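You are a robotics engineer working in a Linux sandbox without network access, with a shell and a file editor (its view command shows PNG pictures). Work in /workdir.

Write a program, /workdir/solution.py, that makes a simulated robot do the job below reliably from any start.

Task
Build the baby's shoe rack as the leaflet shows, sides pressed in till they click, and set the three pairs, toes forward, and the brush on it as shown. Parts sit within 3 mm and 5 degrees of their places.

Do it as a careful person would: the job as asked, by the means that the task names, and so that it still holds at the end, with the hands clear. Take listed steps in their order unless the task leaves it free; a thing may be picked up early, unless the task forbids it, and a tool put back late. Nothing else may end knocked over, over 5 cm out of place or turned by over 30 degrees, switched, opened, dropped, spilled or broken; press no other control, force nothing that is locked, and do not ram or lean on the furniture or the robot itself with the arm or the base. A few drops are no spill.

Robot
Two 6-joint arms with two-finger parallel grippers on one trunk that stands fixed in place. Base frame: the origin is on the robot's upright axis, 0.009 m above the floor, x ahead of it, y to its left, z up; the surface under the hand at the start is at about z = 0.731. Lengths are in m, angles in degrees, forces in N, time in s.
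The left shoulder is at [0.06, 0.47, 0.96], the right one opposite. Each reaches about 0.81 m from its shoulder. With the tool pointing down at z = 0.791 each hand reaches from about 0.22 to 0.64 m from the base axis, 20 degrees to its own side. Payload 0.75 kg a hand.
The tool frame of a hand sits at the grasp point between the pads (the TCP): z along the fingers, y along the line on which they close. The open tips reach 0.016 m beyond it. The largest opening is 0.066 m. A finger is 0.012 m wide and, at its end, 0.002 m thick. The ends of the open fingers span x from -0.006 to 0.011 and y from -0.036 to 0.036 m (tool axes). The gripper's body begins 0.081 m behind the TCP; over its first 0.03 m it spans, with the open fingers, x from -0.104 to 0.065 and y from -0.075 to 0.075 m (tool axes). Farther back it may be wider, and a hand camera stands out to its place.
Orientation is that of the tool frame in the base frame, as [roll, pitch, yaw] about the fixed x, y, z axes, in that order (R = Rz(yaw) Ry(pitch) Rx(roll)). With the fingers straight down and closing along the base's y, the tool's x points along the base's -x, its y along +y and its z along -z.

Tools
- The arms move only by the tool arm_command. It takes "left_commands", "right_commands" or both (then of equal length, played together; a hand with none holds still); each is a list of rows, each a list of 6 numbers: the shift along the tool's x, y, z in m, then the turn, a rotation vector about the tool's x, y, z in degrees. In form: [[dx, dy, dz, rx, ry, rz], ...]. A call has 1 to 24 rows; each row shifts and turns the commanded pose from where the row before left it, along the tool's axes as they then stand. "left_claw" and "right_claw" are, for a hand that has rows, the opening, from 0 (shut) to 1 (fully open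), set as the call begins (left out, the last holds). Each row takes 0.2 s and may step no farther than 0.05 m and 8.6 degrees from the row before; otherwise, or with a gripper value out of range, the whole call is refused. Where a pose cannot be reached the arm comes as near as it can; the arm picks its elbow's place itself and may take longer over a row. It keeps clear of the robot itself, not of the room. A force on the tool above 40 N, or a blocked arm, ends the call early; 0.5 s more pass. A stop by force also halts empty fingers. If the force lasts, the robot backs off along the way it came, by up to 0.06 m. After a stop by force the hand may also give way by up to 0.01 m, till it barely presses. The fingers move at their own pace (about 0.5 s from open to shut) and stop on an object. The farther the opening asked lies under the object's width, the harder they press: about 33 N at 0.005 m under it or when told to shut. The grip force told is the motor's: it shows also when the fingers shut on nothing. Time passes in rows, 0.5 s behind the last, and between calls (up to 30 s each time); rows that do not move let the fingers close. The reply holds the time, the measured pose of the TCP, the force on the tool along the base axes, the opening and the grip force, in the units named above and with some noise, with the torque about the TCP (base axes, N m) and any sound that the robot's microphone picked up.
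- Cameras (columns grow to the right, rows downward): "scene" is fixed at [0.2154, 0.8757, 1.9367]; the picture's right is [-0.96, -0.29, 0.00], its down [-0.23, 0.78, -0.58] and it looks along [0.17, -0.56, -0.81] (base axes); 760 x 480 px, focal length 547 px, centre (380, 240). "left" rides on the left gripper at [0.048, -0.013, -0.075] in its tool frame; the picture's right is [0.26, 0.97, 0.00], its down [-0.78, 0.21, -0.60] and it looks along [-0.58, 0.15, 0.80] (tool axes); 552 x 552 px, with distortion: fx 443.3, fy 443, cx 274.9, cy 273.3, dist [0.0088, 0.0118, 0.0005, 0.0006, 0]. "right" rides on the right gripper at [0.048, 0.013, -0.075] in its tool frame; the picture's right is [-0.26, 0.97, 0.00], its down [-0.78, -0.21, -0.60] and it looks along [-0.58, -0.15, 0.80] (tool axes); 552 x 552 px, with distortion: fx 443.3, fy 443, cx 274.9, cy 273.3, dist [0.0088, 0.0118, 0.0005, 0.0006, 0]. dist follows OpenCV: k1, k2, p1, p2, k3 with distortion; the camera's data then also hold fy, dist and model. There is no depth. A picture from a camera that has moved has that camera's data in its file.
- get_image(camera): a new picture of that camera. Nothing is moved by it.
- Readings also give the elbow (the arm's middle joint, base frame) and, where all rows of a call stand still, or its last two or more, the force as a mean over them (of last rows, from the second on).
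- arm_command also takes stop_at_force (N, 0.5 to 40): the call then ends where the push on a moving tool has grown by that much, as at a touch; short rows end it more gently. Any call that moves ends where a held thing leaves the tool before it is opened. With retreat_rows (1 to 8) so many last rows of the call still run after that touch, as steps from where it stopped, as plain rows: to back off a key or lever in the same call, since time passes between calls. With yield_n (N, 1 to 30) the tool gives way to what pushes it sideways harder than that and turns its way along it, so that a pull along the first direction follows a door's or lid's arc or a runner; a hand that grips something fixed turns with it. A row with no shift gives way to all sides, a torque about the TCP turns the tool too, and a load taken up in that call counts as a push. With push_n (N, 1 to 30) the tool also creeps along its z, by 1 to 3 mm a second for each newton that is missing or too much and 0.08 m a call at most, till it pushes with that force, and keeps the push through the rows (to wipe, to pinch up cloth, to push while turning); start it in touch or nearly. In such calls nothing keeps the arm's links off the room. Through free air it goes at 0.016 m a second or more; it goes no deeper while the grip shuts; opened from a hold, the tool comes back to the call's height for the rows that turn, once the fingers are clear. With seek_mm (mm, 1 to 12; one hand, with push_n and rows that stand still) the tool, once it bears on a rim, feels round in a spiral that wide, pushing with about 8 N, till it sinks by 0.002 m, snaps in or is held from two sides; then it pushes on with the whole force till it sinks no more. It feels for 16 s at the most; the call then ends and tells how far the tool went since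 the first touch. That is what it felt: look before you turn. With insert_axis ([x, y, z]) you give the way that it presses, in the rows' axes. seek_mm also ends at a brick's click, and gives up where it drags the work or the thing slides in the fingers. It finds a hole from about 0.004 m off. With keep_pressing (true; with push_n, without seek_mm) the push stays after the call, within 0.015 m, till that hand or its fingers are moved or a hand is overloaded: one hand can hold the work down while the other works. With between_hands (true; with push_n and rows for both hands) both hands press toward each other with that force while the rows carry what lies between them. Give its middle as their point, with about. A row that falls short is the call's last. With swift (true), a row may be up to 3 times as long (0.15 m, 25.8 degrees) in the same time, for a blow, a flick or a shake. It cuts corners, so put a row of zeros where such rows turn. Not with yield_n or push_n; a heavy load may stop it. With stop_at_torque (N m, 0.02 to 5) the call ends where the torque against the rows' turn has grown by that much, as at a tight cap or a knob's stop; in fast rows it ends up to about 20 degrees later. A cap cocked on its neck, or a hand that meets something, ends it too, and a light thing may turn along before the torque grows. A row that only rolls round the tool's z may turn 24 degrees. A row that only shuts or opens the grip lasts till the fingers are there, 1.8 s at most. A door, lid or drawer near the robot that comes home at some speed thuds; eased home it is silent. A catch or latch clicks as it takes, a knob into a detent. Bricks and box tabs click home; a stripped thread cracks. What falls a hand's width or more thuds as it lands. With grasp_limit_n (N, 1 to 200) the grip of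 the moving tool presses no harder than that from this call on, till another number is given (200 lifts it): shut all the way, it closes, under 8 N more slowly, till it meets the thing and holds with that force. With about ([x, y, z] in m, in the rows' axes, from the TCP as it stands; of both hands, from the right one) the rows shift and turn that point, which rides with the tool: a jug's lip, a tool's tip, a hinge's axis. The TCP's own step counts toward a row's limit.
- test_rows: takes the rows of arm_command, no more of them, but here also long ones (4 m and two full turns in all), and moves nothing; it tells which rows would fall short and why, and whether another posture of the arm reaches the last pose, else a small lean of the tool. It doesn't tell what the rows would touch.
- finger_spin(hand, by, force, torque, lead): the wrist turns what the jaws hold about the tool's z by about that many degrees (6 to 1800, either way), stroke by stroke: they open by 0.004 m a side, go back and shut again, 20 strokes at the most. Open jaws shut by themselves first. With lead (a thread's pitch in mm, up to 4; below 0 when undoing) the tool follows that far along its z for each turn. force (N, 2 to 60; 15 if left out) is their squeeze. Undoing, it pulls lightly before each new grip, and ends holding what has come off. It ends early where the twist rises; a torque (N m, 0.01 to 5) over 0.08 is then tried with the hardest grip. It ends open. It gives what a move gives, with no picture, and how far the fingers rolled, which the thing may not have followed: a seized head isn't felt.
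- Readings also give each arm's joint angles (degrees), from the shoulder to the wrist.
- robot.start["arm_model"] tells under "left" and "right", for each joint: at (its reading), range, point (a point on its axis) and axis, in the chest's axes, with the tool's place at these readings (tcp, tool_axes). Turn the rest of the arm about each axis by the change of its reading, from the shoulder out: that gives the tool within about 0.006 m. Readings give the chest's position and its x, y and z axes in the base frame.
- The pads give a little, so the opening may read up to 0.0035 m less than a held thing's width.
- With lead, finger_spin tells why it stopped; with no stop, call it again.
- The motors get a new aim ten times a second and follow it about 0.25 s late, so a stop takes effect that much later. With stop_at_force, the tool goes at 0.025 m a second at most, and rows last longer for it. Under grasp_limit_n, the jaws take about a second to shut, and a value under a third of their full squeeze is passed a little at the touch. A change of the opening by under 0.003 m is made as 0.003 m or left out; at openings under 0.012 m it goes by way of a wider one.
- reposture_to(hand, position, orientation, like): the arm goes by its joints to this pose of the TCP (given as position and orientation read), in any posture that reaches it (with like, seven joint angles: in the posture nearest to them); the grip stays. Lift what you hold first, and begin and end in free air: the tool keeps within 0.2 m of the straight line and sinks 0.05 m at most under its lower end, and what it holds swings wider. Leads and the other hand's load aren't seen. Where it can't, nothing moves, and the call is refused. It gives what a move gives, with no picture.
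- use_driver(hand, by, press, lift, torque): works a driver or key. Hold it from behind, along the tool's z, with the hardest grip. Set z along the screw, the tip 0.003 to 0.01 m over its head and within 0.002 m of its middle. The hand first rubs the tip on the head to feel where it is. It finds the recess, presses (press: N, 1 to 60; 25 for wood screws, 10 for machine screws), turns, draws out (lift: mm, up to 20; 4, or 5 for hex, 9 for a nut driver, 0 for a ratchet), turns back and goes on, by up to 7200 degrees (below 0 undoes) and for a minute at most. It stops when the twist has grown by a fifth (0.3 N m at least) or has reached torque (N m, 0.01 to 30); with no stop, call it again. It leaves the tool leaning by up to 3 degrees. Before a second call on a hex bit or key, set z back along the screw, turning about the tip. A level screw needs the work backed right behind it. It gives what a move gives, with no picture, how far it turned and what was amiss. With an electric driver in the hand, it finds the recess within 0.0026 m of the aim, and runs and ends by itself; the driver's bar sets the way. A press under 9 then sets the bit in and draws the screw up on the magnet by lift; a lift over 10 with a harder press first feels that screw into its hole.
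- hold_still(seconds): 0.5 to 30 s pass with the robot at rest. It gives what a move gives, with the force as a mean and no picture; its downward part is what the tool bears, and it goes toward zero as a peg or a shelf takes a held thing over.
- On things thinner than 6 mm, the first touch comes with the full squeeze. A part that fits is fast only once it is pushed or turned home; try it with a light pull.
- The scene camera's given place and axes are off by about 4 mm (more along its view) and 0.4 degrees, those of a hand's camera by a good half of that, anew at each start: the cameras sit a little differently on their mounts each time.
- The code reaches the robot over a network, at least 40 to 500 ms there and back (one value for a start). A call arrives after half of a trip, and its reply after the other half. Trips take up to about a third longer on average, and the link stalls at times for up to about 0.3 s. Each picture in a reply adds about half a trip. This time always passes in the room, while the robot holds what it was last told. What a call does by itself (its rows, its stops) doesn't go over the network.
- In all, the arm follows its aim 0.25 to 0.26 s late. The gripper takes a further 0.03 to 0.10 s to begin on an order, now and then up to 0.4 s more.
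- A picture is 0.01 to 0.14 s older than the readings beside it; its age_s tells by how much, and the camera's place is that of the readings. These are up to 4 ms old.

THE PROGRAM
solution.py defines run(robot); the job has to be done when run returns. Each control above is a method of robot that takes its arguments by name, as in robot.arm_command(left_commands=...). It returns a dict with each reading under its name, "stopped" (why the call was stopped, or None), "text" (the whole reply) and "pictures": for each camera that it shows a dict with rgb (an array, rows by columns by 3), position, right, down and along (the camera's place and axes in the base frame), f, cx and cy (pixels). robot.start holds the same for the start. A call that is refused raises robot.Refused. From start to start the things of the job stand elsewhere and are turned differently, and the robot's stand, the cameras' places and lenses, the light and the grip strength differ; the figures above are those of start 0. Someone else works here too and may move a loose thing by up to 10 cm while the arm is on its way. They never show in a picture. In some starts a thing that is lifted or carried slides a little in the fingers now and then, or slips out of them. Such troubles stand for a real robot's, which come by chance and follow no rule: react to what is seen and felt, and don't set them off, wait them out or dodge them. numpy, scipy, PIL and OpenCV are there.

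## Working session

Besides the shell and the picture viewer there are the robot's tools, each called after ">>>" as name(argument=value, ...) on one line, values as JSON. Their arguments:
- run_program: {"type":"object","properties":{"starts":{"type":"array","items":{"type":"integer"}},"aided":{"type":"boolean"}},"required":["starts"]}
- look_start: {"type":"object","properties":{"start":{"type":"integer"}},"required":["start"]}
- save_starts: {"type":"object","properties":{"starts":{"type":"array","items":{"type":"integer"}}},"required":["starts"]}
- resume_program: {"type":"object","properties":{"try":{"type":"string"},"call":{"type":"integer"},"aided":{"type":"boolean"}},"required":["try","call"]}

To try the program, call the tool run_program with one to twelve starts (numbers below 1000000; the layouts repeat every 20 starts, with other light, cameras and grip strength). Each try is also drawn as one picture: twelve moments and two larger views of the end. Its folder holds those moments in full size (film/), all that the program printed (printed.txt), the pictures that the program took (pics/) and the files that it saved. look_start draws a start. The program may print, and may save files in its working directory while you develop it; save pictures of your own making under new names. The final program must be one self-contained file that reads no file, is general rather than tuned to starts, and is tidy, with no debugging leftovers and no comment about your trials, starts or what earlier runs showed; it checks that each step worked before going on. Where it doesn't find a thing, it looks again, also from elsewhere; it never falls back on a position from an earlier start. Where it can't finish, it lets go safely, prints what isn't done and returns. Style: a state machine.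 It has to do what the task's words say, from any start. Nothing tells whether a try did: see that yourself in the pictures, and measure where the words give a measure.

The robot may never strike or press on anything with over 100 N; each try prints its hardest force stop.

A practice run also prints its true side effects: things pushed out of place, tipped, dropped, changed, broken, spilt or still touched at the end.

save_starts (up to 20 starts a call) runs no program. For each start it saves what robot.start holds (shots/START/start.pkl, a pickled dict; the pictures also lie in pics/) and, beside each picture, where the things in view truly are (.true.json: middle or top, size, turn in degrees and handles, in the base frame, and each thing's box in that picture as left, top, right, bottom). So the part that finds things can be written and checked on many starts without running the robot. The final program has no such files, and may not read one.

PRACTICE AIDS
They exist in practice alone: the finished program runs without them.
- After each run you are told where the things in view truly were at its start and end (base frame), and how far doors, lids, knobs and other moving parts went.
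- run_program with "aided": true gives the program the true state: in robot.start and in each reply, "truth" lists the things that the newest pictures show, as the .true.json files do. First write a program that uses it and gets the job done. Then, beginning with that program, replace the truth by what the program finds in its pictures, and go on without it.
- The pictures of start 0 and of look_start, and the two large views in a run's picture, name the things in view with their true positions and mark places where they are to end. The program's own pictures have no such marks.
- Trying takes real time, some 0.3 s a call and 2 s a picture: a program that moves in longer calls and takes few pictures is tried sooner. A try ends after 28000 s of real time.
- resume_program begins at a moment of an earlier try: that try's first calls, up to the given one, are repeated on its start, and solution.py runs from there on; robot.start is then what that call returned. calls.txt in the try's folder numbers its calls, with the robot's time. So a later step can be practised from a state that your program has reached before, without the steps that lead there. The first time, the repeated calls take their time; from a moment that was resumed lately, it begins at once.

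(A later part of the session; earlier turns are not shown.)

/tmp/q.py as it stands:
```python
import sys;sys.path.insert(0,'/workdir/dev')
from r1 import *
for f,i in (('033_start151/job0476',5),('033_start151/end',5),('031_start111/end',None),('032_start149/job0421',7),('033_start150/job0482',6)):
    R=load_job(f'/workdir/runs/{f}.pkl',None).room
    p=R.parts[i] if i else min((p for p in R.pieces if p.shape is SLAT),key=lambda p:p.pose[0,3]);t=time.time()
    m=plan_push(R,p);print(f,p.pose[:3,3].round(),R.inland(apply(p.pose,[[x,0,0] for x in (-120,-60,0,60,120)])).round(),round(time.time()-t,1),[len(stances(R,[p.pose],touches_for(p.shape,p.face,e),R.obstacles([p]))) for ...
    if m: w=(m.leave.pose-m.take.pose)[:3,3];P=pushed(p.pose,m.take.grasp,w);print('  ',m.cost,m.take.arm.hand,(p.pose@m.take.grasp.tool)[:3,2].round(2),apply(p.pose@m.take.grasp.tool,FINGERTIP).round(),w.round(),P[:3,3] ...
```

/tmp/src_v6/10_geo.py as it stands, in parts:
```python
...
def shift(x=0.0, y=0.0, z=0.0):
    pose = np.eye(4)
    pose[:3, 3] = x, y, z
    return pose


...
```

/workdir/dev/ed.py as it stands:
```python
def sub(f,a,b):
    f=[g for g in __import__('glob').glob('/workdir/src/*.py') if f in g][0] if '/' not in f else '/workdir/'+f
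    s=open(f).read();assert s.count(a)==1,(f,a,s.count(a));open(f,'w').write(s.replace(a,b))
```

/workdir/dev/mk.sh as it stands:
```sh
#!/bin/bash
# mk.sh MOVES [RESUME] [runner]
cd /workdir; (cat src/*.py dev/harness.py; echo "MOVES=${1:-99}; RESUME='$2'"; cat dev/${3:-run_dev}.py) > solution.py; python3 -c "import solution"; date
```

```bash
cd /workdir/dev; grep -v "view\|home" ../runs/037_start151/notes.txt | cut -c1-130 | head -40
```

```text
[476] == push t=0 cpu=11 slat 5 left lean-28 roll-13 at[-104. -8. 14.] cost 6.73 from [192. 334. 0.] to [238. 393. 0.]
[486] push [ 1.1 -2. -1. ] [0.47 0.37 0.97]
[487] push [ 1.6 -1.5 -1.1] [-0.33 0.99 0.08]
[487] predicted [196.47 383.84 0.02 -0. 0. 112.33]
[494] LEFT slat [-7.47 41.85 0.01 -0. 0. 19.7 ] 19.20
[494] == search t=916
[499] rough slat [191.2 350.31 18.45] 0.82259566
[505] rough slat [202.21 350.37 7.42] 1.5393109
[505] finds (0.89 0.89 True) (0.88 0.90 True) (0.88 0.90 True)
[505] notches [ -1.09 19.17 1.09 -19.17]
[505] FOUND slat [193.82 351.19 0.48 -1.64 -1.56 94.68] face 0
[505] == push t=938 cpu=28 slat 5 left lean-28 roll-13 at[-104. -8. 14.] cost 6.70 from [194. 351. 0.] to [237. 412. 0.]
[507]  rack 91.25 0.88 0.87 [-1.34 0.07 0.07 -0.01 -0.01 -0.01]
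[520] push [ 1.1 -2. -1.2] [ 0.48 -0.97 0.51]
[521] push [ 2.3 -1. -1.9] [0.26 0.42 0.95]
[521] predicted [196.02 401.63 -0.82 -1.69 -1.29 114.35]
[532] LEFT slat [-7.37 41.87 0.15 0.19 -0.16 19.67] 19.21
```

```bash
cd /workdir/dev; python3 - <<'E'
from ed import sub
sub('75_plan','itertools.product((0.15, 0.22, 0.3), (0, 15, -15, 28, -28, 40, -40))','itertools.product((0.2, 0.33, 0.46), (0, 9, -9, 17, -17))')
sub('75_plan','''        foremost = finger[:, 0].argmax()
        tool = contact @ shift(-4 - finger[foremost, 0], -finger[foremost, 1], 5 - finger[:, 2].min()) @ hand
''','''        foremost = finger[:, 0].argmax()
        tool = contact @ shift(-4, 2 * np.sign(roll), 5) @ shift(*-finger[foremost, :2], -finger[:, 2].min()) @ hand
''')
E
python3 /tmp/q.py; ./mk.sh 4 033_start151/job0476.pkl
```

```text
033_start151/job0476 [192. 334.   0.] [10. 11. 11. 11.  6.] 5.3 [8, 0]
   9.458355927263081 left [-0.45  0.24 -0.86] [203. 230.  14.] [ 29. 111.   0.] [186. 438.   0.] 108.80798905716208 92.62379286856422
033_start151/end [189. 340.   0.] [0. 8. 8. 7. 6.] 3.6 [0, 2]
   10.75913444826024 left [-0.55  0.24 -0.8 ] [199. 237.  14.] [ 29. 111.   0.] [184. 445.  -1.] -71.59003951392015 -87.74576117078027
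031_start111/end [175. 329.   0.] [13. 13. 12. 11.  6.] 5.1 [9, 0]
   9.810950981707332 left [-0.45  0.23 -0.86] [188. 226.  14.] [ 26. 112.   0.] [167. 434.   0.] 109.984393732489 93.80019753834893
032_start149/job0421 [737. 318.  -0.] [ 99.  96. 101. 118.  99.] 3.7 [29, 6]
   8.641358302966015 left [ 0.62  0.05 -0.78] [691. 222.  10.] [ 2. 50.  0.] [751. 363.  -0.] 64.66660627121533 70.4778797064888
033_start150/job0482 [210. 370.   0.] [27. 14. 12. 14. 10.] 7.3 [35, 15]
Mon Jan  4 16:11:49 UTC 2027
```

>>> resume_program(try="033_start151", call=476, aided=true)

```text
start 151: the program ran to its end; ended at 1024 s after 72 calls; force stops 0; side effects: none; picture: runs/038_start151/film.png
truly, at the start (base frame, m): rack plinth middle [0.362, 0.017, 0.754], turned -91.0 degrees; rack slat middle [0.219, 0.316, 0.754], turned -89.0 degrees; rack slat middle [0.335, 0.297, 0.754], turned -88.0 degrees; heel rail middle [0.299, 0.317, 0.762], turned -87.0 degrees; rack slat middle [0.375, 0.314, 0.754], turned -84.0 degrees; rack slat middle [0.432, 0.335, 0.754], turned -82.0 degrees; rack slat middle [0.573, 0.232, 0.754], turned -80.0 degrees; heel rail middle [0.498, 0.361, 0.762], turned -90.0 degrees; pram shoe middle [0.671, -0.257, 0.76], turned 96.0 degrees; pram shoe middle [0.507, -0.436, 0.76], turned -101.0 degrees; pram shoe middle [0.573, -0.213, 0.76], turned 176.0 degrees; pram shoe middle [0.29, -0.401, 0.76], turned 97.0 degrees; pram shoe middle [0.331, -0.268, 0.76], turned 88.0 degrees; pram shoe middle [0.417, -0.341, 0.76], turned 85.0 degrees; small shoe brush middle [0.613, -0.06, 0.759], turned -169.0 degrees; stepped side middle [0.375, -0.156, 0.799], turned -88.0 degrees
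truly, at the end (base frame, m): rack plinth middle [0.361, 0.018, 0.754], turned -90.0 degrees; rack slat middle [0.183, 0.432, 0.754], turned -80.0 degrees; rack slat middle [0.283, 0.019, 0.783], turned 90.0 degrees; rack slat middle [0.315, 0.019, 0.783], turned 90.0 degrees; heel rail middle [0.299, 0.317, 0.762], turned -87.0 degrees; rack slat middle [0.381, 0.018, 0.838], turned -90.0 degrees; rack slat middle [0.413, 0.017, 0.838], turned -90.0 degrees; rack slat middle [0.445, 0.018, 0.838], turned -90.0 degrees; heel rail middle [0.498, 0.361, 0.762], turned -90.0 degrees; pram shoe middle [0.671, -0.257, 0.76], turned 96.0 degrees; pram shoe middle [0.507, -0.436, 0.76], turned -101.0 degrees; pram shoe middle [0.573, -0.213, 0.76], turned 176.0 degrees; pram shoe middle [0.29, -0.401, 0.76], turned 97.0 degrees; pram shoe middle [0.331, -0.268, 0.76], turned 88.0 degrees; pram shoe middle [0.417, -0.341, 0.76], turned 85.0 degrees; small shoe brush middle [0.613, -0.06, 0.759], turned -169.0 degrees
placed 7 moves 12 troubles 1
```

```bash
cd /workdir/dev; grep -v "view\|home" ../runs/038_start151/notes.txt | cut -c1-130 | head -50
```

```text
[476] == push t=0 cpu=9 slat 5 left lean-28 roll-13 at[-104. -6. 14.] cost 9.46 from [192. 334. 0.] to [221. 445. 0.]
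[487] push [ 1.1 -1.7 -1.9] [ 0.15 -0.39 0.68]
[489] push [ 1.1 -2.6 -1.2] [-0.26 -1.46 0.47]
[489] predicted [185.99 438.1 0.02 -0. 0. 109.1 ]
[496] LEFT slat [-5.31 35.25 0.01 0. 0. 16.48] 19.20
[496] == search t=922
[500]  rack 49.25 0.89 0.89 [-0.3 -0.05 0.01 0. 0.01 0.11]
[500] rough slat [188.23 398.27 16.9 ] 0.7623824
[507] rough slat [188.52 399.96 15.61] 1.4263661
[507] finds (0.89 0.82 True) (0.88 0.82 True) (0.87 0.83 False)
[507] notches [ -0.3 -17.91 0.3 17.91]
[507] FOUND slat [191.21 400.98 0.02 -1.87 -1.97 96.58] face 0
[507] == push t=942 cpu=19 slat 5 left lean-28 roll-13 at[-104. -6. 14.] cost 9.77 from [191. 401. 0.] to [200. 450. 0.]
[518] push [ 1. -2.1 -0.7] [-0.09 -0.28 0.94]
[519] push [ 0.9 -0.6 -1.4] [ 0.44 -0.87 1.02]
[519] predicted [187.58 447.4 0.39 -1.88 -1.03 103.2 ]
[530] LEFT slat [-0.25 13.19 0.92 0.66 0.53 3.34] 0.57
[530] == carry t=990 cpu=25 slat 5 left lean10 roll-24 at[-118. 1. 9.] cost 15.66 from [187. 448. 0.] to [445. 422. 0.]
[541] take hover miss [ 0.07 0.34 -0.61] at grasp [ 0.32 -0.11 0.19 0. 0.28 -0.19] [0.26 0.02 0.8 ]
[542] closed 16.60 of 18.75
[542] in hand [-0.48 -0.16 -0.59 0.03 0.33 -0.06] 3.42 gap 16.60
[544] EXTRA {'stopped': 'stopped in row 8 (left hand): the held thing left the tool; the commanded pose is now the measured one', 
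[544] TROUBLE pick the left arm was stopped: stopped in row 8 (left hand): the held thing left the tool; the commanded pose is now
```

```bash
cd /workdir; ls; ls dev; wc -l src/*; ls -d */ | head; ls tries 2>/dev/null | tail -5
```

```text
dev
pics
runs
shots
solution.py
src
start0
a1.py
a2.py
above.npy
b1.py
b2.py
b3.py
ba4.pkl
base0.py
crop.py
d1.py
d2.py
d3.py
e1.py
e2.py
e3.py
e4.py
ed.py
ev.py
ev2.py
f1.py
f2.py
f3.py
fing.npy
g1.py
g2.py
geo0.py
h1.py
harness.py
hy_006_start12_left.npy
hy_006_start12_right.npy
hy_006_start2_left.npy
hy_006_start2_right.npy
hy_006_start7_left.npy
hy_006_start7_right.npy
j1.py
j2.py
j3.py
j4.py
j5.py
j6.py
j7.py
k1.py
k2.py
k3.py
k_006_start12.pkl
k_006_start2.pkl
k_006_start7.pkl
kin0.py
l2.py
lay.py
lib.py
lo1.py
look0.py
m1.py
mk.sh
mont.py
n.sh
n2.py
p1.py
p2.pkl
p2.py
p3.py
plot.py
poses4.pkl
pu1.py
q1.py
q2.py
r1.py
r2.py
r3.py
rect.py
run_body.py
run_dev.py
run_drag.py
run_drop.py
run_ik.py
run_lim.py
run_self.py
run_slip.py
run_survey.py
s1.py
s2.py
s3.py
s4.py
sc1.py
sc2.py
sheet.py
t.sh
t1.py
t2.py
t3.py
t4.py
t5.py
t6.py
tb.py
tr.py
tt.py
v.py
v_006_start12.pkl
v_006_start2.pkl
v_006_start7.pkl
vis0.py
w1.py
x1.py
x2.py
   150 src/10_geo.py
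   228 src/20_shapes.py
    84 src/30_filter.py
   256 src/40_vision.py
   205 src/50_arm.py
   346 src/60_room.py
   150 src/65_search.py
   231 src/70_motion.py
   406 src/75_plan.py
   189 src/80_skills.py
   303 src/90_job.py
  2548 total
dev/
pics/
runs/
shots/
src/
start0/
```

```bash
cd /workdir; cat dev/mk.sh; cat dev/harness.py; cat dev/n.sh; cat dev/t.sh
```

```text
#!/bin/bash
# mk.sh MOVES [RESUME] [runner]
cd /workdir; (cat src/*.py dev/harness.py; echo "MOVES=${1:-99}; RESUME='$2'"; cat dev/${3:-run_dev}.py) > solution.py; python3 -c "import solution"; date


# ---- development harness
import pickle, time, traceback, os, re
np.set_printoptions(suppress=True, linewidth=200, precision=2)
def fmt(x): return np.r_[x[:3], np.degrees(x[3:])].round(2)
class Recorder:
    def __init__(s, robot):
        s.robot, s.start, s.Refused, s.log, s.base, s.t = robot, robot.start, robot.Refused, [], 0, 0
    def __getattr__(s, name):
        def call(**k):
            r = getattr(s.robot, name)(**k); s.t = r.get('t', s.t)
            s.log.append((name, k, {**r, 'pictures': {c: {a: b for a, b in p.items() if a != 'rgb'} for c, p in r['pictures'].items()}}))
            extra = {a: b for a, b in r.items() if not a.startswith(('left_', 'right_', 'chest', 'left joints', 'right joints')) and a not in ('t', 'text', 'pictures', 'truth', 'stops so far') and b}
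            if extra: note('EXTRA', extra)
            return r
        return call
REC = [None]
def note(*a):
    r = REC[0]
    if r: open('notes.txt', 'a').write(f'[{r.base + len(r.log)}] ' + re.sub(' +', ' ', ' '.join(f'{x:.2f}' if isinstance(x, float) else str(x).replace('\n', '') for x in a)) + '\n')
    else: print(*a)
def wrap(cls, name, after):
    f = getattr(cls, name)
    def g(*a, **k):
        r = f(*a, **k); after(r, *a, **k); return r
    setattr(cls, name, g)
def _obs(view, room, camera, *a, **k):
    im = np.uint8(view.rgb[:, :, ::-1] * (0.75 + 0.25 * view.clear[..., None])).copy(); s = ''
    for p, f in view.fits.items():
        if f:
            if f.count > 5: s += f' {p.shape.name[:2]}{room.parts.index(p)}{"" if f.good else "!"}:{f.share:.2f}/{f.count:.0f}/{f.surprise:.1f}'
            for q, h in zip(f.edges.pixel, f.hit): cv2.circle(im, (int(q[0] + .5), int(q[1] + .5)), 1, (255, 0, 0) if h else (0, 0, 255), -1)
    note('  view', camera.name[0], s)
    if REC[0]: cv2.imwrite(f'v{REC[0].base + len(REC[0].log):04d}.jpg', im, [1, 88])
wrap(Room, 'observe', _obs)
View.__getstate__ = lambda s: {**s.__dict__, 'rgb': np.uint8(s.rgb), 'chances': None, 'fits': {}} if PICKLING else s.__dict__
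PICKLING = False
class Pick(pickle.Pickler):
    def persistent_id(s, o):
        if isinstance(o, Recorder): return 'robot'
        if isinstance(o, Slot): return [f'STEPS[{i}][{j}]' for i, s in enumerate(STEPS) for j, q in enumerate(s) if q is o][0]
        if isinstance(o, ShoeShape): return f'SHOES[{o.paint},{o.curve}]'
        if isinstance(o, BoxShape): return ([k for k, v in globals().items() if v is o] + ['PLINTH'])[0]
        if isinstance(o, type) and globals().get(o.__name__) is o and o.__name__ != 'Rotation': return o.__name__
def save_job(job, name):
    global PICKLING
    PICKLING = True
    with open(name, 'wb') as f: Pick(f).dump(job)
    PICKLING = False
def load_job(name, robot):
    class U(pickle.Unpickler):
        def persistent_load(s, k): return robot if k == 'robot' else eval(k)
    return U(open(name, 'rb')).load()
def gdesc(g):
    t = g.tool; return f'lean{np.degrees(np.arctan2(t[2, 0], -t[2, 2])):.0f} roll{np.degrees(np.arcsin(t[2, 1])):.0f} at{apply(t, FINGERTIP).round()}'
def fake_table(R):
    P = R.plinth.pose if R.plinth.pose[0, 1] > 0 else R.plinth.pose @ turn(2, np.pi); p = apply(inverse(P), np.dstack([MAP, 0 * MAP[..., 0]]))
    R.table = np.float32(np.maximum(0, np.min([p[..., 1] + 165, 500 - p[..., 1], 620 - np.abs(p[..., 0])], 0)))
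def upgrade(job):
    R = job.room
    for k, v in dict(moves=0, troubles=0, searches=0).items(): job.__dict__.setdefault(k, v)
    for k, v in dict(pieces=R.parts[3:], clicked=False).items(): R.__dict__.setdefault(k, v)
    for p in R.parts:
        for k, v in dict(redos=0, misses=0, face=0, setbacks=0, moves=0, failed_grasps=[], home=p.pose[:3, 3]).items(): p.__dict__.setdefault(k, v)
    for a in R.arms:
        for k, v in dict(synced=True, grasp=None).items(): a.__dict__.setdefault(k, v)
        if not hasattr(a, 'glimpse'): a.glimpse = Frame(R.belief, None, np.eye(4), np.zeros(6)); a.commanded = links(a.aim)[6]; a.bias = np.zeros(6); a.lessons = 0
    job.troubles = 0; job.comeback = 'choose'
    if not hasattr(R, 'table'): fake_table(R)
    R.rack = PLINTH
    if len(R.built()) > 1: R.fill(R.built()[1].slot, R.built()[1])
_home = Arm.home_in
def _h(arm, *a, **k):
    n = len(REC[0].log); m = _home(arm, *a, **k); note('  home', len(REC[0].log) - n, float(norm(m * [1, 1, .4]).max()), 'q2', round(np.degrees(arm.tool.q[2]))); return m
Arm.home_in = _h
#!/bin/bash
# n.sh RUN [a b [width]] : compact notes, or all notes between two calls
f=$(ls -d /workdir/runs/$1)/notes.txt
if [ -z "$2" ]; then grep "==\|TROUBLE\|PLACED\|LEFT\|missing\|FOUND" $f | sed -E 's/ t=[0-9]+ cpu=[0-9]+//; s/== carry //; s/\. / /g; s/\.\]/]/g; s/\[ /[/g; s/(PLACED|LEFT) [a-z]+ \[(\S+ \S+ \S+) .*/\1 \2/' | awk '/PLACED|LEFT/{sub(/^\[[0-9]+\]/,"");printf " ->%s",$0;next}{printf "\n%s",$0}END{print ""}'
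else awk -v a=$2 -v b=$3 '{n=substr($1,2)+0; if(n>=a&&n<=b)print}' $f | grep -v "^\S*  rack" | cut -c1-${4:-170}; fi
#!/bin/bash
# t.sh RUNGLOB : only the eventful notes
for d in /workdir/runs/$1; do echo "# ${d##*/}"; grep "TROUBLE\|DROP\|FOUND\|== hand_over\|== push\|== give_back\|== unload\|== seat\|Traceback" $d/notes.txt | grep -v "carry dropped" | sed -E 's/ t=[0-9]+( cpu=[0-9]+)?//; s/== //; s/([0-9])\.[0-9]*/\1/g; s/\[ /[/g; s/TROUBLE /!/; s/ the / /g; s/stopped in row.*hand\): //; s/ from .*//' | cut -c1-${2:-75} | tr '\n' ';'; echo; done
```

```bash
cd /workdir; cat src/90_job.py
```

```text
# --------------------------------------------------------------------- job

WORK_AREA = (MAP[..., 0] > 195) & (MAP[..., 0] < 770) & (np.abs(MAP[..., 1] - 10) < 550)
SEATED = spread(0.7, 0.7, 2.5, 0.7, 1.5, 0.3)
MOST_MOVES, MOST_TROUBLES, MOST_SEARCHES = 90, 25, 6


class Job:
    """The state machine: each state is a method that returns the name of the next one."""

    def __init__(self, robot):
        self.room = Room(robot)
        self.views, self.move, self.comeback = [], None, "start"
        self.troubles = self.searches = 0

    def open_slots(self):
        """The empty slots of the first step that isn't done."""
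        filled = [part.slot for part in self.room.pieces]
        return next(filter(None, ([slot for slot in step if slot not in filled] for step in STEPS)), [])

    def start(self):
        for arm in self.room.arms:
            arm.reposture(arm.rest)
        self.overview = self.room.shoot(self.room.scene)
        return "find_plinth"

    def find_plinth(self):
        room, views = self.room, []
        room.discover([self.overview], [room.plinth], sigma=LYING * [8, 8, 1, 1, 1, 3])
        while not room.plinth.known and len(views) < 12:
            sweep(room, views, norm(MAP - [420, 30]) < 150 + 30 * len(views), 1)
            room.discover(views[-1:], [room.plinth], sigma=spread(20, 20, 20, 4, 4, 5))
        if not room.plinth.known:
            raise Trouble("the plinth isn't to be seen")
        pose, doubt = room.plinth.pose, 30 if views else 15
        note("plinth", len(views), pose[:3, 3], heading(pose) / DEG)
        room.plinth.settle(None, shift(*pose[:2, 3]) @ turn(2, heading(pose)), np.zeros(6))
        room.base.blur(spread(doubt, doubt, 0, 0, 0, doubt / 8))
        return "calibrate"

    def calibrate(self):
        room = self.room
        self.views = [view for arm in room.arms for view in calibrate(arm)[2:]]
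        room.match(self.overview, room.plinth)
        self.overview.pose = room.scene.frame.pose
        room.discover_leaflet(self.overview)
        note("leaflet", room.leaflet.known, room.leaflet.pose[:3, 3])
        return "survey"

    def survey(self):
        """Looks over the whole table for the things as they were laid out."""
        room = self.room
        views, self.views = sweep(room, self.views, WORK_AREA, 12), []
        if not room.plinth.known:
            room.discover(views, [room.plinth])
        if not room.holder.known:
            room.holder.shape = FULL_HOLDER
            room.discover(views, [room.holder])
            room.holder.shape = HOLDER
            for side, x in zip(room.pieces, (-HOLDER_X, HOLDER_X)) if room.holder.known else ():
                side.settle(room.holder, shift(x, 0, HOLDER_FLOOR), spread(0.4, 0.6, 0.5, 0.05, 1, 0.1))
        missing = [part for part in room.pieces if not part.known and part.shape is not SIDE]
        for _, group in itertools.groupby(missing, lambda part: (part.shape.name, part.shape.paint)):
            room.discover(views, list(group))
        room.map_table(views)
        note("missing", [i for i, p in enumerate(room.parts) if not p.known])
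        return "choose"

    def search(self):
        """Looks for lost parts, which may lie anyhow: round where they were last, or else everywhere."""
        room, area = self.room, self.room.table_area()
        if self.searches % 2 and all(part.home is not None for part in room.missing()):
            area &= np.any([norm(MAP - part.pose[:2, 3]) < 180 for part in room.missing()], 0)
        views = sweep(room, [], area, 14)
        for part in room.missing():
            pose = rough_pose(room, [Novelty(room, view) for view in views], part.shape)
            if pose is not None:
                views += look_round(room, apply(pose, skin(part.shape)))
            relocate(room, views, part)
            for slot in self.open_slots() if part.known and part.shape is not SIDE else ():
                if slot.shape is part.shape and slot.error(part.relative(room.plinth)[0]) < 2.3:
                    room.fill(slot, part)
            note("FOUND" if part.known else "NOT FOUND", part.shape.name, fmt(to_twist(part.pose)), "face", part.face)
        return "choose"

    def choose(self):
        """Settles what is in doubt, then plans the next move."""
        room = self.room
        for part in [room.plinth] + room.pieces:
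            if part.known and part.misses > 1 and part not in room.built()[1:] and not room.holder_of(part):
                if not inspect(room, part, np.inf):
                    part.lose()
        self.searches = self.searches + 1 if room.missing() else 0
        if self.searches > MOST_SEARCHES:
            return "unload"
        if room.missing():
            return "search" if room.plinth.known and room.holder.known else "survey"
        if not self.open_slots():
            return "review"
        self.move = move = next(filter(None, moves_toward(room, self.open_slots())), None)
        if not move or sum(part.moves for part in room.pieces) > MOST_MOVES:
            return "unload"
        move.goal = inverse(room.plinth.pose) @ move.leave.pose
        move.part.moves += 1
        return move.kind if move.take.arm.held else "approach"

    def approach(self):
        part, how = self.move.part, self.move.take
        if not inspect(self.room, part, 0.6, arms=[how.arm], most=2) and part.misses:
            part.misses += 1
            return "choose"
        part.failed_grasps.append(how.grasp)
        hover(part, how)
        return "push" if self.move.kind == "push" else "pick"

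    def push(self):
        move = self.move
        push_along(move.part, move.take, (move.leave.pose - move.take.pose)[:3, 3])
        return "check"

    def pick(self):
        part, how = self.move.part, self.move.take
        take(part, how)
        lift(how.arm)
        part.failed_grasps, part.setbacks = [], 0
        return self.move.kind

    def hand_over(self):
        """Passes an overturned part to the other hand."""
        room, part, giver = self.room, self.move.part, self.move.take.arm
        watch_load(giver, [giver.camera], 0.5)
        move = plan_hand_over(room, part)
        if not move:
            raise Trouble("the hands find no place to meet")
        note("meet", move.leave.pose[:3, 3], gdesc(move.get.grasp), move.leave.way, move.get.way, move.cost)
        travel(giver, move.leave.q)
        watch_load(giver, [giver.camera], 0.5)
        inspect(room, part, 1.0, move.get.arm.tool, most=2)
        hover(part, move.get)
        pass_on(part, move.leave, move.get)
        watch_load(move.get.arm, [move.get.arm.camera, giver.camera], 0.5)
        return "choose"

    def adapt(self):
        """Fits the end of the move to the way in which the part has come to lie in the fingers."""
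        room, move = self.room, self.move
        goals = [room.plinth.pose @ goal for goal in (move.slot.entries if move.slot else [move.goal])
                 if goal[:3, 0] @ move.goal[:3, 0] > 0]
        leave = best_pair(takes_of(room, move.part), goals, room.obstacles([move.part]))[2]
        if leave:
            move.leave, move.goal = leave, inverse(room.plinth.pose) @ leave.pose

    def carry(self):
        room, move, arm = self.room, self.move, self.move.take.arm
        watch_load(arm, [arm.camera], 0.5)
        self.adapt()
        clear_way(move.leave)
        travel(arm, arm.joints(shift(z=APPROACH) @ room.plinth.pose @ move.goal @ inverse(move.part.local)))
        watch_load(arm, [arm.camera], 0.5)
        return "insert" if move.slot else "give_back" if move.part.setbacks > 1 else "set_down"

    def set_down(self):
        move, arm = self.move, self.move.take.arm
        put_down(arm, move.goal, 6, 6)
        let_go(arm, move.leave.gap)
        move.part.flatten()
        return "check"

    def give_back(self):
        """Lays down a part that isn't held as thought, to find it afresh."""
        move, arm = self.move, self.move.take.arm
        lower(arm, move.leave.pose)
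        let_go(arm, move.leave.gap)
        move.part.lose()
        return "choose"

    def insert(self):
        room, move, part, arm = self.room, self.move, self.move.part, self.move.take.arm
        guided = part.shape in GUIDED
        arm.glide(shift(z=move.slot.depth + 14) @ room.plinth.pose @ move.goal @ inverse(part.local))
        room.observe(arm.camera)
        inspect(room, part, 0.5 if guided else 1.2, room.plinth, most=3)
        note("inspected", fmt(to_twist(arm.grasp.tool @ part.local)), part.scatter(room.plinth))
        if part.misses > 1 or room.plinth.misses > 1:
            raise Trouble(f"the {part.shape.name} isn't seen over its place")
        self.adapt()
        room.clicked = False
        put_down(arm, move.goal, move.slot.depth, 1.4)
        if part.shape is SIDE:
            press(arm)
        let_go(arm, move.leave.gap)
        if guided:
            part.settle(room.plinth, move.slot.nearest(move.goal), SEATED)
        else:
            part.flatten()
        return "seat" if part.shape is SIDE and not room.clicked else "check"

    def seat(self):
        """Presses a side home that slid through the fingers before it clicked."""
        room, part = self.room, self.move.part
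        inspect(room, part, 0.7)
        ways = stances(room, [part.pose], TOOTH_GRASPS, room.obstacles([part]))
        if not ways:
            raise Trouble("the side can't be pressed")
        how = ways[0]
        how.gap = how.grasp.width + 11
        hover(part, how)
        take(part, how)
        how.arm.glide(shift(z=2) @ room.plinth.pose @ self.move.goal @ inverse(part.local), 3)
        press(how.arm)
        let_go(how.arm, how.gap)
        part.settle(room.plinth, self.move.goal, SEATED)
        return "check"

    def check(self):
        """Looks whether the part lies where it was left, and whether that is near enough to its slot."""
        room, part, slot = self.room, self.move.part, self.move.slot
        seen = [room.observe(arm.camera).fits[part] for arm in room.arms]
        if not any(fit and fit.good for fit in seen) or slot and part.scatter(room.plinth) > 0.9:
            part.known = inspect(room, part, 0.9, room.plinth) or not part.misses
        allowed = 2.7 if part.shape in GUIDED else min(1.6 + 0.2 * part.redos, 2.7)
        if slot and part.shape is SIDE and room.clicked:
            part.known, allowed = True, np.inf
        if slot and part.known and slot.error(part.relative(room.plinth)[0]) < allowed:
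            room.fill(slot, part)
        elif slot:
            part.redos += 1
        note("PLACED" if part.slot else "LEFT", part.shape.name, fmt(to_twist(inverse(self.move.goal) @ part.relative(room.plinth)[0])), part.scatter(room.plinth))
        return "choose"

    def review(self):
        """Looks over the finished rack for anything that was nudged since it was set down."""
        room = self.room
        free = [part for part in room.pieces if part.shape not in GUIDED]
        for part in free:
            part.blur(LYING * [1.5, 1.5, 1, 1, 1, 2])
        for part in free:
            if part.scatter(room.plinth) > 0.9:
                part.known = inspect(room, part, 0.9, room.plinth) or not part.misses
        for part in free:
            note("review", part.shape.name, part.known, part.slot.error(part.local), fmt(to_twist(inverse(part.slot.poses[0]) @ part.local)))
            if not part.known or part.slot.error(part.local) > min(2.0 + 0.2 * part.redos, 2.9):
                part.slot, part.redos = None, part.redos + 1
        return "withdraw" if all(part.slot for part in free) else "choose"

    def recover(self):
        """Gets the hands into free air after a trouble, and notes a part that was lost."""
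        for arm in self.room.arms:
            if arm.held:
                arm.held.setbacks += 1
                arm.grip(0)
                if not arm.holds():
                    arm.held.lose()
                    arm.held = None
                    arm.grip(arm.gap + 6)
            if leeway_of(arm)(arm.target) < 15:
                rise(arm)
            if not arm.synced:
                arm.reposture(arm.target)
        return self.comeback

    def unload(self):
        """Sets down what a hand still holds when the job is given up."""
        for arm in self.room.arms:
            if arm.held:
                with contextlib.suppress(Trouble):
                    move = plan_parking(self.room, arm.held)
                    if move:
                        travel(arm, arm.joints(shift(z=APPROACH) @ move.leave.pose @ inverse(arm.held.local)))
                with contextlib.suppress(Trouble):
                    lower(arm, shift(z=-arm.held.pose[2, 3]) @ arm.held.pose)
                let_go(arm, arm.gap + 8)
        return "withdraw"

    def withdraw(self):
        for arm in self.room.arms:
            with contextlib.suppress(Trouble):
                travel(arm, arm.rest)
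        return "report"

    def report(self):
        filled = [part.slot for part in self.room.pieces]
        left = [slot.shape.name for step in STEPS for slot in step if slot not in filled]
        print(f"Not done; not in place: {', '.join(left)}." if left else "The rack is built and filled.")

    def after_trouble(self, state):
        """The state to go on with when one has failed."""
        self.troubles += 1
        if state != "recover":
            self.comeback = state if state in ("start", "find_plinth", "calibrate") else "choose"
        return "withdraw" if state == "unload" else "recover" if self.troubles < MOST_TROUBLES else "unload"


def run(robot):
    job, state = Job(robot), "start"
    while state:
        try:
            state = getattr(job, state)()
        except Trouble as trouble:
            print(f"{state}: {trouble}")
            state = job.after_trouble(state)
```

```bash
cd /workdir; cat src/80_skills.py; cat dev/run_dev.py
```

```text
# ------------------------------------------------------------------ skills

SETTLING = spread(0.5, 1, 0.5, 1.5, 1, 1.5)


def rise(arm, height=APPROACH, way=UP):
    """Draws the hand off in a straight line, as far as the arm can."""
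    start, solve = arm.tool.frames(arm.target)[6], arm.tool.solver(DEG)
    path = [solve(shift(*share * height * way) @ start) for share in (0.04, 0.12, 0.25, 0.45, 0.7, 1)]
    arm.follow([arm.target] + [q for q in path if q is not None])


def confirm(arm, part):
    """Makes sure with the hand's camera that a part lies where it is thought to."""
    arm.room.observe(arm.camera)
    if part.misses or part.scatter(arm.tool) > 3:
        raise Trouble(f"the {part.shape.name} isn't where it was")


def hover(part, how):
    """Brings the hand over a part; the robot's aim drifts with every row, so it is set afresh here."""
    arm = how.arm
    clear_way(how)
    travel(arm, arm.joints(shift(*how.height * how.way) @ part.pose @ how.grasp.tool), how.gap)
    arm.reposture(arm.target)
    confirm(arm, part)


def push_along(part, how, way):
    """Pushes a part over the table with a fingertip against its end."""
    arm, tool, ahead = how.arm, part.pose @ how.grasp.tool, 4 * (part.pose @ how.grasp.contact)[:3, 0]
    arm.glide(shift(*24 * how.way) @ tool, gap=how.grasp.width, pause=0)
    arm.home_in(shift(*20 * how.way) @ tool, [FINGERTIP], 1.2)
    arm.glide(tool, 4, pause=0)
    arm.glide(shift(*ahead) @ tool, 2, pause=0)
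    note("push", arm.force, apply(arm.tool.pose, FINGERTIP) - apply(shift(*ahead) @ tool, FINGERTIP))
    arm.glide(shift(*ahead + way) @ tool, 4)
    note("push", arm.force, apply(arm.tool.pose, FINGERTIP) - apply(shift(*ahead + way) @ tool, FINGERTIP))
    part.settle(None, pushed(part.pose, how.grasp, way), LYING * [8, 8, 1, 1, 1, 8])
    note("predicted", fmt(to_twist(part.pose)))
    rise(arm, way=how.way)


def take(part, how):
    """Comes down round a part and shuts the fingers on it."""
    arm, tool = how.arm, part.pose @ how.grasp.tool
    tips = apply(tool, np.vstack(finger_points(FINGER_HULL[:4], how.gap)))
    over = (apply(part.pose, corners(part.shape.bounds)) @ how.way).max() - (tips @ how.way).min() + 6
    arm.glide(shift(*(over + 4) * how.way) @ tool, pause=0)
    miss = arm.home_in(shift(*over * how.way) @ tool, corners([-15, 0, 16, 20, 0, 16]), 0.3 + how.play / 6)
    confirm(arm, part)
    arm.glide(tool, 5, pause=2)
    note("take", "hover miss", miss[0], "at grasp", fmt(to_twist(inverse(part.pose @ how.grasp.tool) @ arm.tool.pose)), arm.force)
    if (arm.tool.pose - tool)[:3, 3] @ how.way > 4.5:
        raise Trouble(f"the fingers don't get round the {part.shape.name}")
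    clasp(arm, part, how.grasp)


def clasp(arm, part, grasp):
    part.attach(arm.tool)
    part.nominal = shift(y=-apply(part.local @ grasp.tool, FINGERTIP)[1]) @ part.nominal
    part.blur(SETTLING)
    arm.held, arm.grasp = part, grasp
    arm.glimpse.put(part, np.eye(4), 2 * part.shape.error + spread(0.3, 0.3, 0.7, 0.5, 0.3, 0.1))
    arm.grip(0, 5)
    note("closed", arm.gap, "of", grasp.width)
    watch_load(arm, [] if grasp.roll else [arm.camera], 0)
    part.blur(SETTLING * [1, 0.3, 1, 1, 1, 0.3])


def lift(arm):
    """Lifts what was taken; the opening tells whether it has turned square to the fingers."""
    part, grasp, square, base = arm.held, arm.grasp, arm.grasp.outcomes[0], arm.room.base
    under_platform = FIXTURES[0, 3] + 6 - apply(part.relative(base)[0], skin(part.shape))[:, 0].min()
    if under_platform > 0:
        rise(arm, under_platform + 6, base.pose[:3, 0] + 0.1 * UP)
    rise(arm)
    if grasp.roll and (abs(grasp.roll) <= 8 or arm.gap < 0.47 * (grasp.width + square.width)):
        arm.grasp = square
        part.put(arm.tool, part.local @ grasp.tool @ inverse(square.tool), SETTLING * [4, 1, 4, 2, 1, 1.5])


def pass_on(part, give, get):
    """Takes a part out of the other hand, which draws off; if that fails, the empty hand draws off instead."""
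    keeper, leaver = give, get
    get.gap = min(get.grasp.width + 22, OPEN)
    try:
        take(part, get)
        keeper, leaver = get, give
    finally:
        part.attach(keeper.arm.tool)
        part.face, leaver.arm.held = keeper.arm.grasp.face, None
        leaver.arm.grip(leaver.grasp.width + 22, 4)
        rise(leaver.arm, STANDOFF, leaver.way)


def check_hold(arm):
    if not arm.holds():
        raise Trouble(f"the {arm.hand} hand doesn't hold the {arm.held.shape.name}")


def watch_load(arm, cameras, slide=1.0):
    """Looks at the held part, which may have slid in the fingers."""
    check_hold(arm)
    arm.held.blur(slide * spread(2, 0.1, 2, 0.2, 2, 0.2))
    for camera in cameras:
        arm.room.observe(camera)
    note("in hand", fmt(to_twist(arm.grasp.tool @ arm.held.local)), arm.held.scatter(arm.tool), "gap", arm.gap)


def foot_of(shape):
    return corners(shape.bounds * [0.85, 0.95, 0, 0.85, 0.95, 0])


def stray(room, part, goal):
    """How far a part lies to the side of a pose on the plinth."""
    foot = foot_of(part.shape)
    return norm((apply(part.relative(room.plinth)[0], foot) - apply(goal, foot))[:, :2]).max()


def hold_over(arm, goal, height, tolerance):
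    """Brings the held part right above a pose on the plinth, until the cameras agree that it is there."""
    room, part = arm.room, arm.held
    for _ in range(3):
        tool = shift(z=height) @ room.plinth.pose @ goal @ inverse(part.local)
        arm.glide(shift(z=4) @ tool, pause=0)
        arm.home_in(tool, apply(part.local, foot_of(part.shape)), tolerance)
        watch_load(arm, [arm.camera, room.other(arm).camera], 0.2)
        note("over", stray(room, part, goal))
        if stray(room, part, goal) < tolerance + 0.7:
            break


def lower(arm, pose):
    """Lowers the held part to a pose in short steps; returns how far above it the part comes to rest."""
    tool, touch = pose @ inverse(arm.held.local), 6.5 if arm.held.shape in GUIDED else 4.5

    def height():
        return apply(arm.tool.pose, FINGERTIP)[2] - apply(tool, FINGERTIP)[2]

    aim = height()
    while 1 < height() < aim + 14 and norm(arm.force * [0.7, 0.7, 1]) < touch:
        aim -= np.clip(height() + 1, 2, 4)
        arm.glide(shift(z=aim) @ tool, 3, pause=2)
    note("lowered", height(), fmt(to_twist(inverse(pose) @ arm.held.pose)), arm.force)
    return height()


def put_down(arm, goal, depth, tolerance):
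    """Sets the held part into a pose on the plinth, starting over if it catches or lands beside it."""
    room, part, aim = arm.room, arm.held, goal
    for attempt in range(4):
        hold_over(arm, aim, depth + 3, max(0.7, tolerance / 3))
        short = lower(arm, room.plinth.pose @ aim)
        if short < 2.5 and (part.shape in GUIDED or stray(room, part, goal) < tolerance + 0.4 * attempt):
            return
        miss = (goal - part.relative(room.plinth)[0])[:2, 3]
        if part.shape is SIDE and short < depth - 2:
            # One end has caught. Held behind its middle, a side sinks the deeper if that is the front end.
            miss = np.array([0, 1.3 * np.sign(depth / 2 - short)])
        aim = shift(*np.clip(0.6 * miss, -1, 1)) @ aim
        rise(arm, depth + 18)
        inspect(room, part, 0.5, room.plinth, most=1)
    raise Trouble(f"the {part.shape.name} doesn't go into its place")


def press(arm):
    """Pushes straight down, harder and harder, until something clicks or the fingers slip."""
    room, force, q, level = arm.room, 10, arm.tool.q, arm.tool.pose[2, 3]
    for _ in range(12):
        if room.clicked or arm.force[2] > 34 or norm(arm.force) > 36 or arm.tool.pose[2, 3] < level - 9:
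            break
        arm.follow([q] * 2, push=force, pause=2)
        force += min(5, 37 - norm(arm.force))
    note("press", room.clicked, force, arm.force, arm.tool.pose[2, 3] - level)
    arm.follow([arm.tool.q], pause=2)
    room.plinth.blur(LYING * [0.5, 0.5, 0, 0, 0, 0.15])


def let_go(arm, gap):
    """Opens the fingers and draws them off upward."""
    part = arm.held
    part.attach(arm.room.plinth if over_plinth(arm.room, part) else None)
    part.blur(spread(1, 1, 2, 2, 2, 1) * (1 if arm.grasp.firm else 3))
    arm.held = None
    arm.grip(gap, 4)
    rise(arm)
def run(robot):
    rec = REC[0] = Recorder(robot)
    try:
        if RESUME:
            job, state = load_job('/workdir/runs/' + RESUME, rec), "choose"
            rec.base = int(RESUME[-8:-4]); upgrade(job)
        else: job, state = Job(rec), "start"
        n = 0
        while state:
            if state == "choose":
                save_job(job, f'job{rec.base + len(rec.log):04d}.pkl'); n += 1
                if n > MOVES: break
            last = state
            try: state = getattr(job, state)()
            except Trouble as t:
                note('TROUBLE', state, t); state = job.after_trouble(state)
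                if job.troubles >= 22: state = None
            if last == 'choose' and state in ('approach', 'carry', 'hand_over'):
                m = job.move; g = m.take.grasp
                note('==', m.kind, f't={rec.t:.0f} cpu={time.process_time():.0f}', m.part.shape.name, job.room.parts.index(m.part), m.take.arm.hand, gdesc(g), 'cost', m.cost, 'from', m.part.pose[:3, 3].round(), 'SLOT' if m.slot else 'to', (m.goal if m.slot else m.leave.pose)[:3, 3].round())
            elif state in ('survey', 'search', 'give_back', 'seat', 'review', 'unload'): note('==', state, f't={rec.t:.0f}')
        print('placed', sum(bool(p.slot) for p in job.room.pieces), 'moves', sum(p.moves for p in job.room.pieces), 'troubles', job.troubles)
        save_job(job, 'end.pkl'); rec.get_image(camera='scene')
    except Exception: print(traceback.format_exc()[-200:]); note(traceback.format_exc()[-900:])
    finally:
        pickle.dump(rec.log, open('log.pkl', 'wb'))
```

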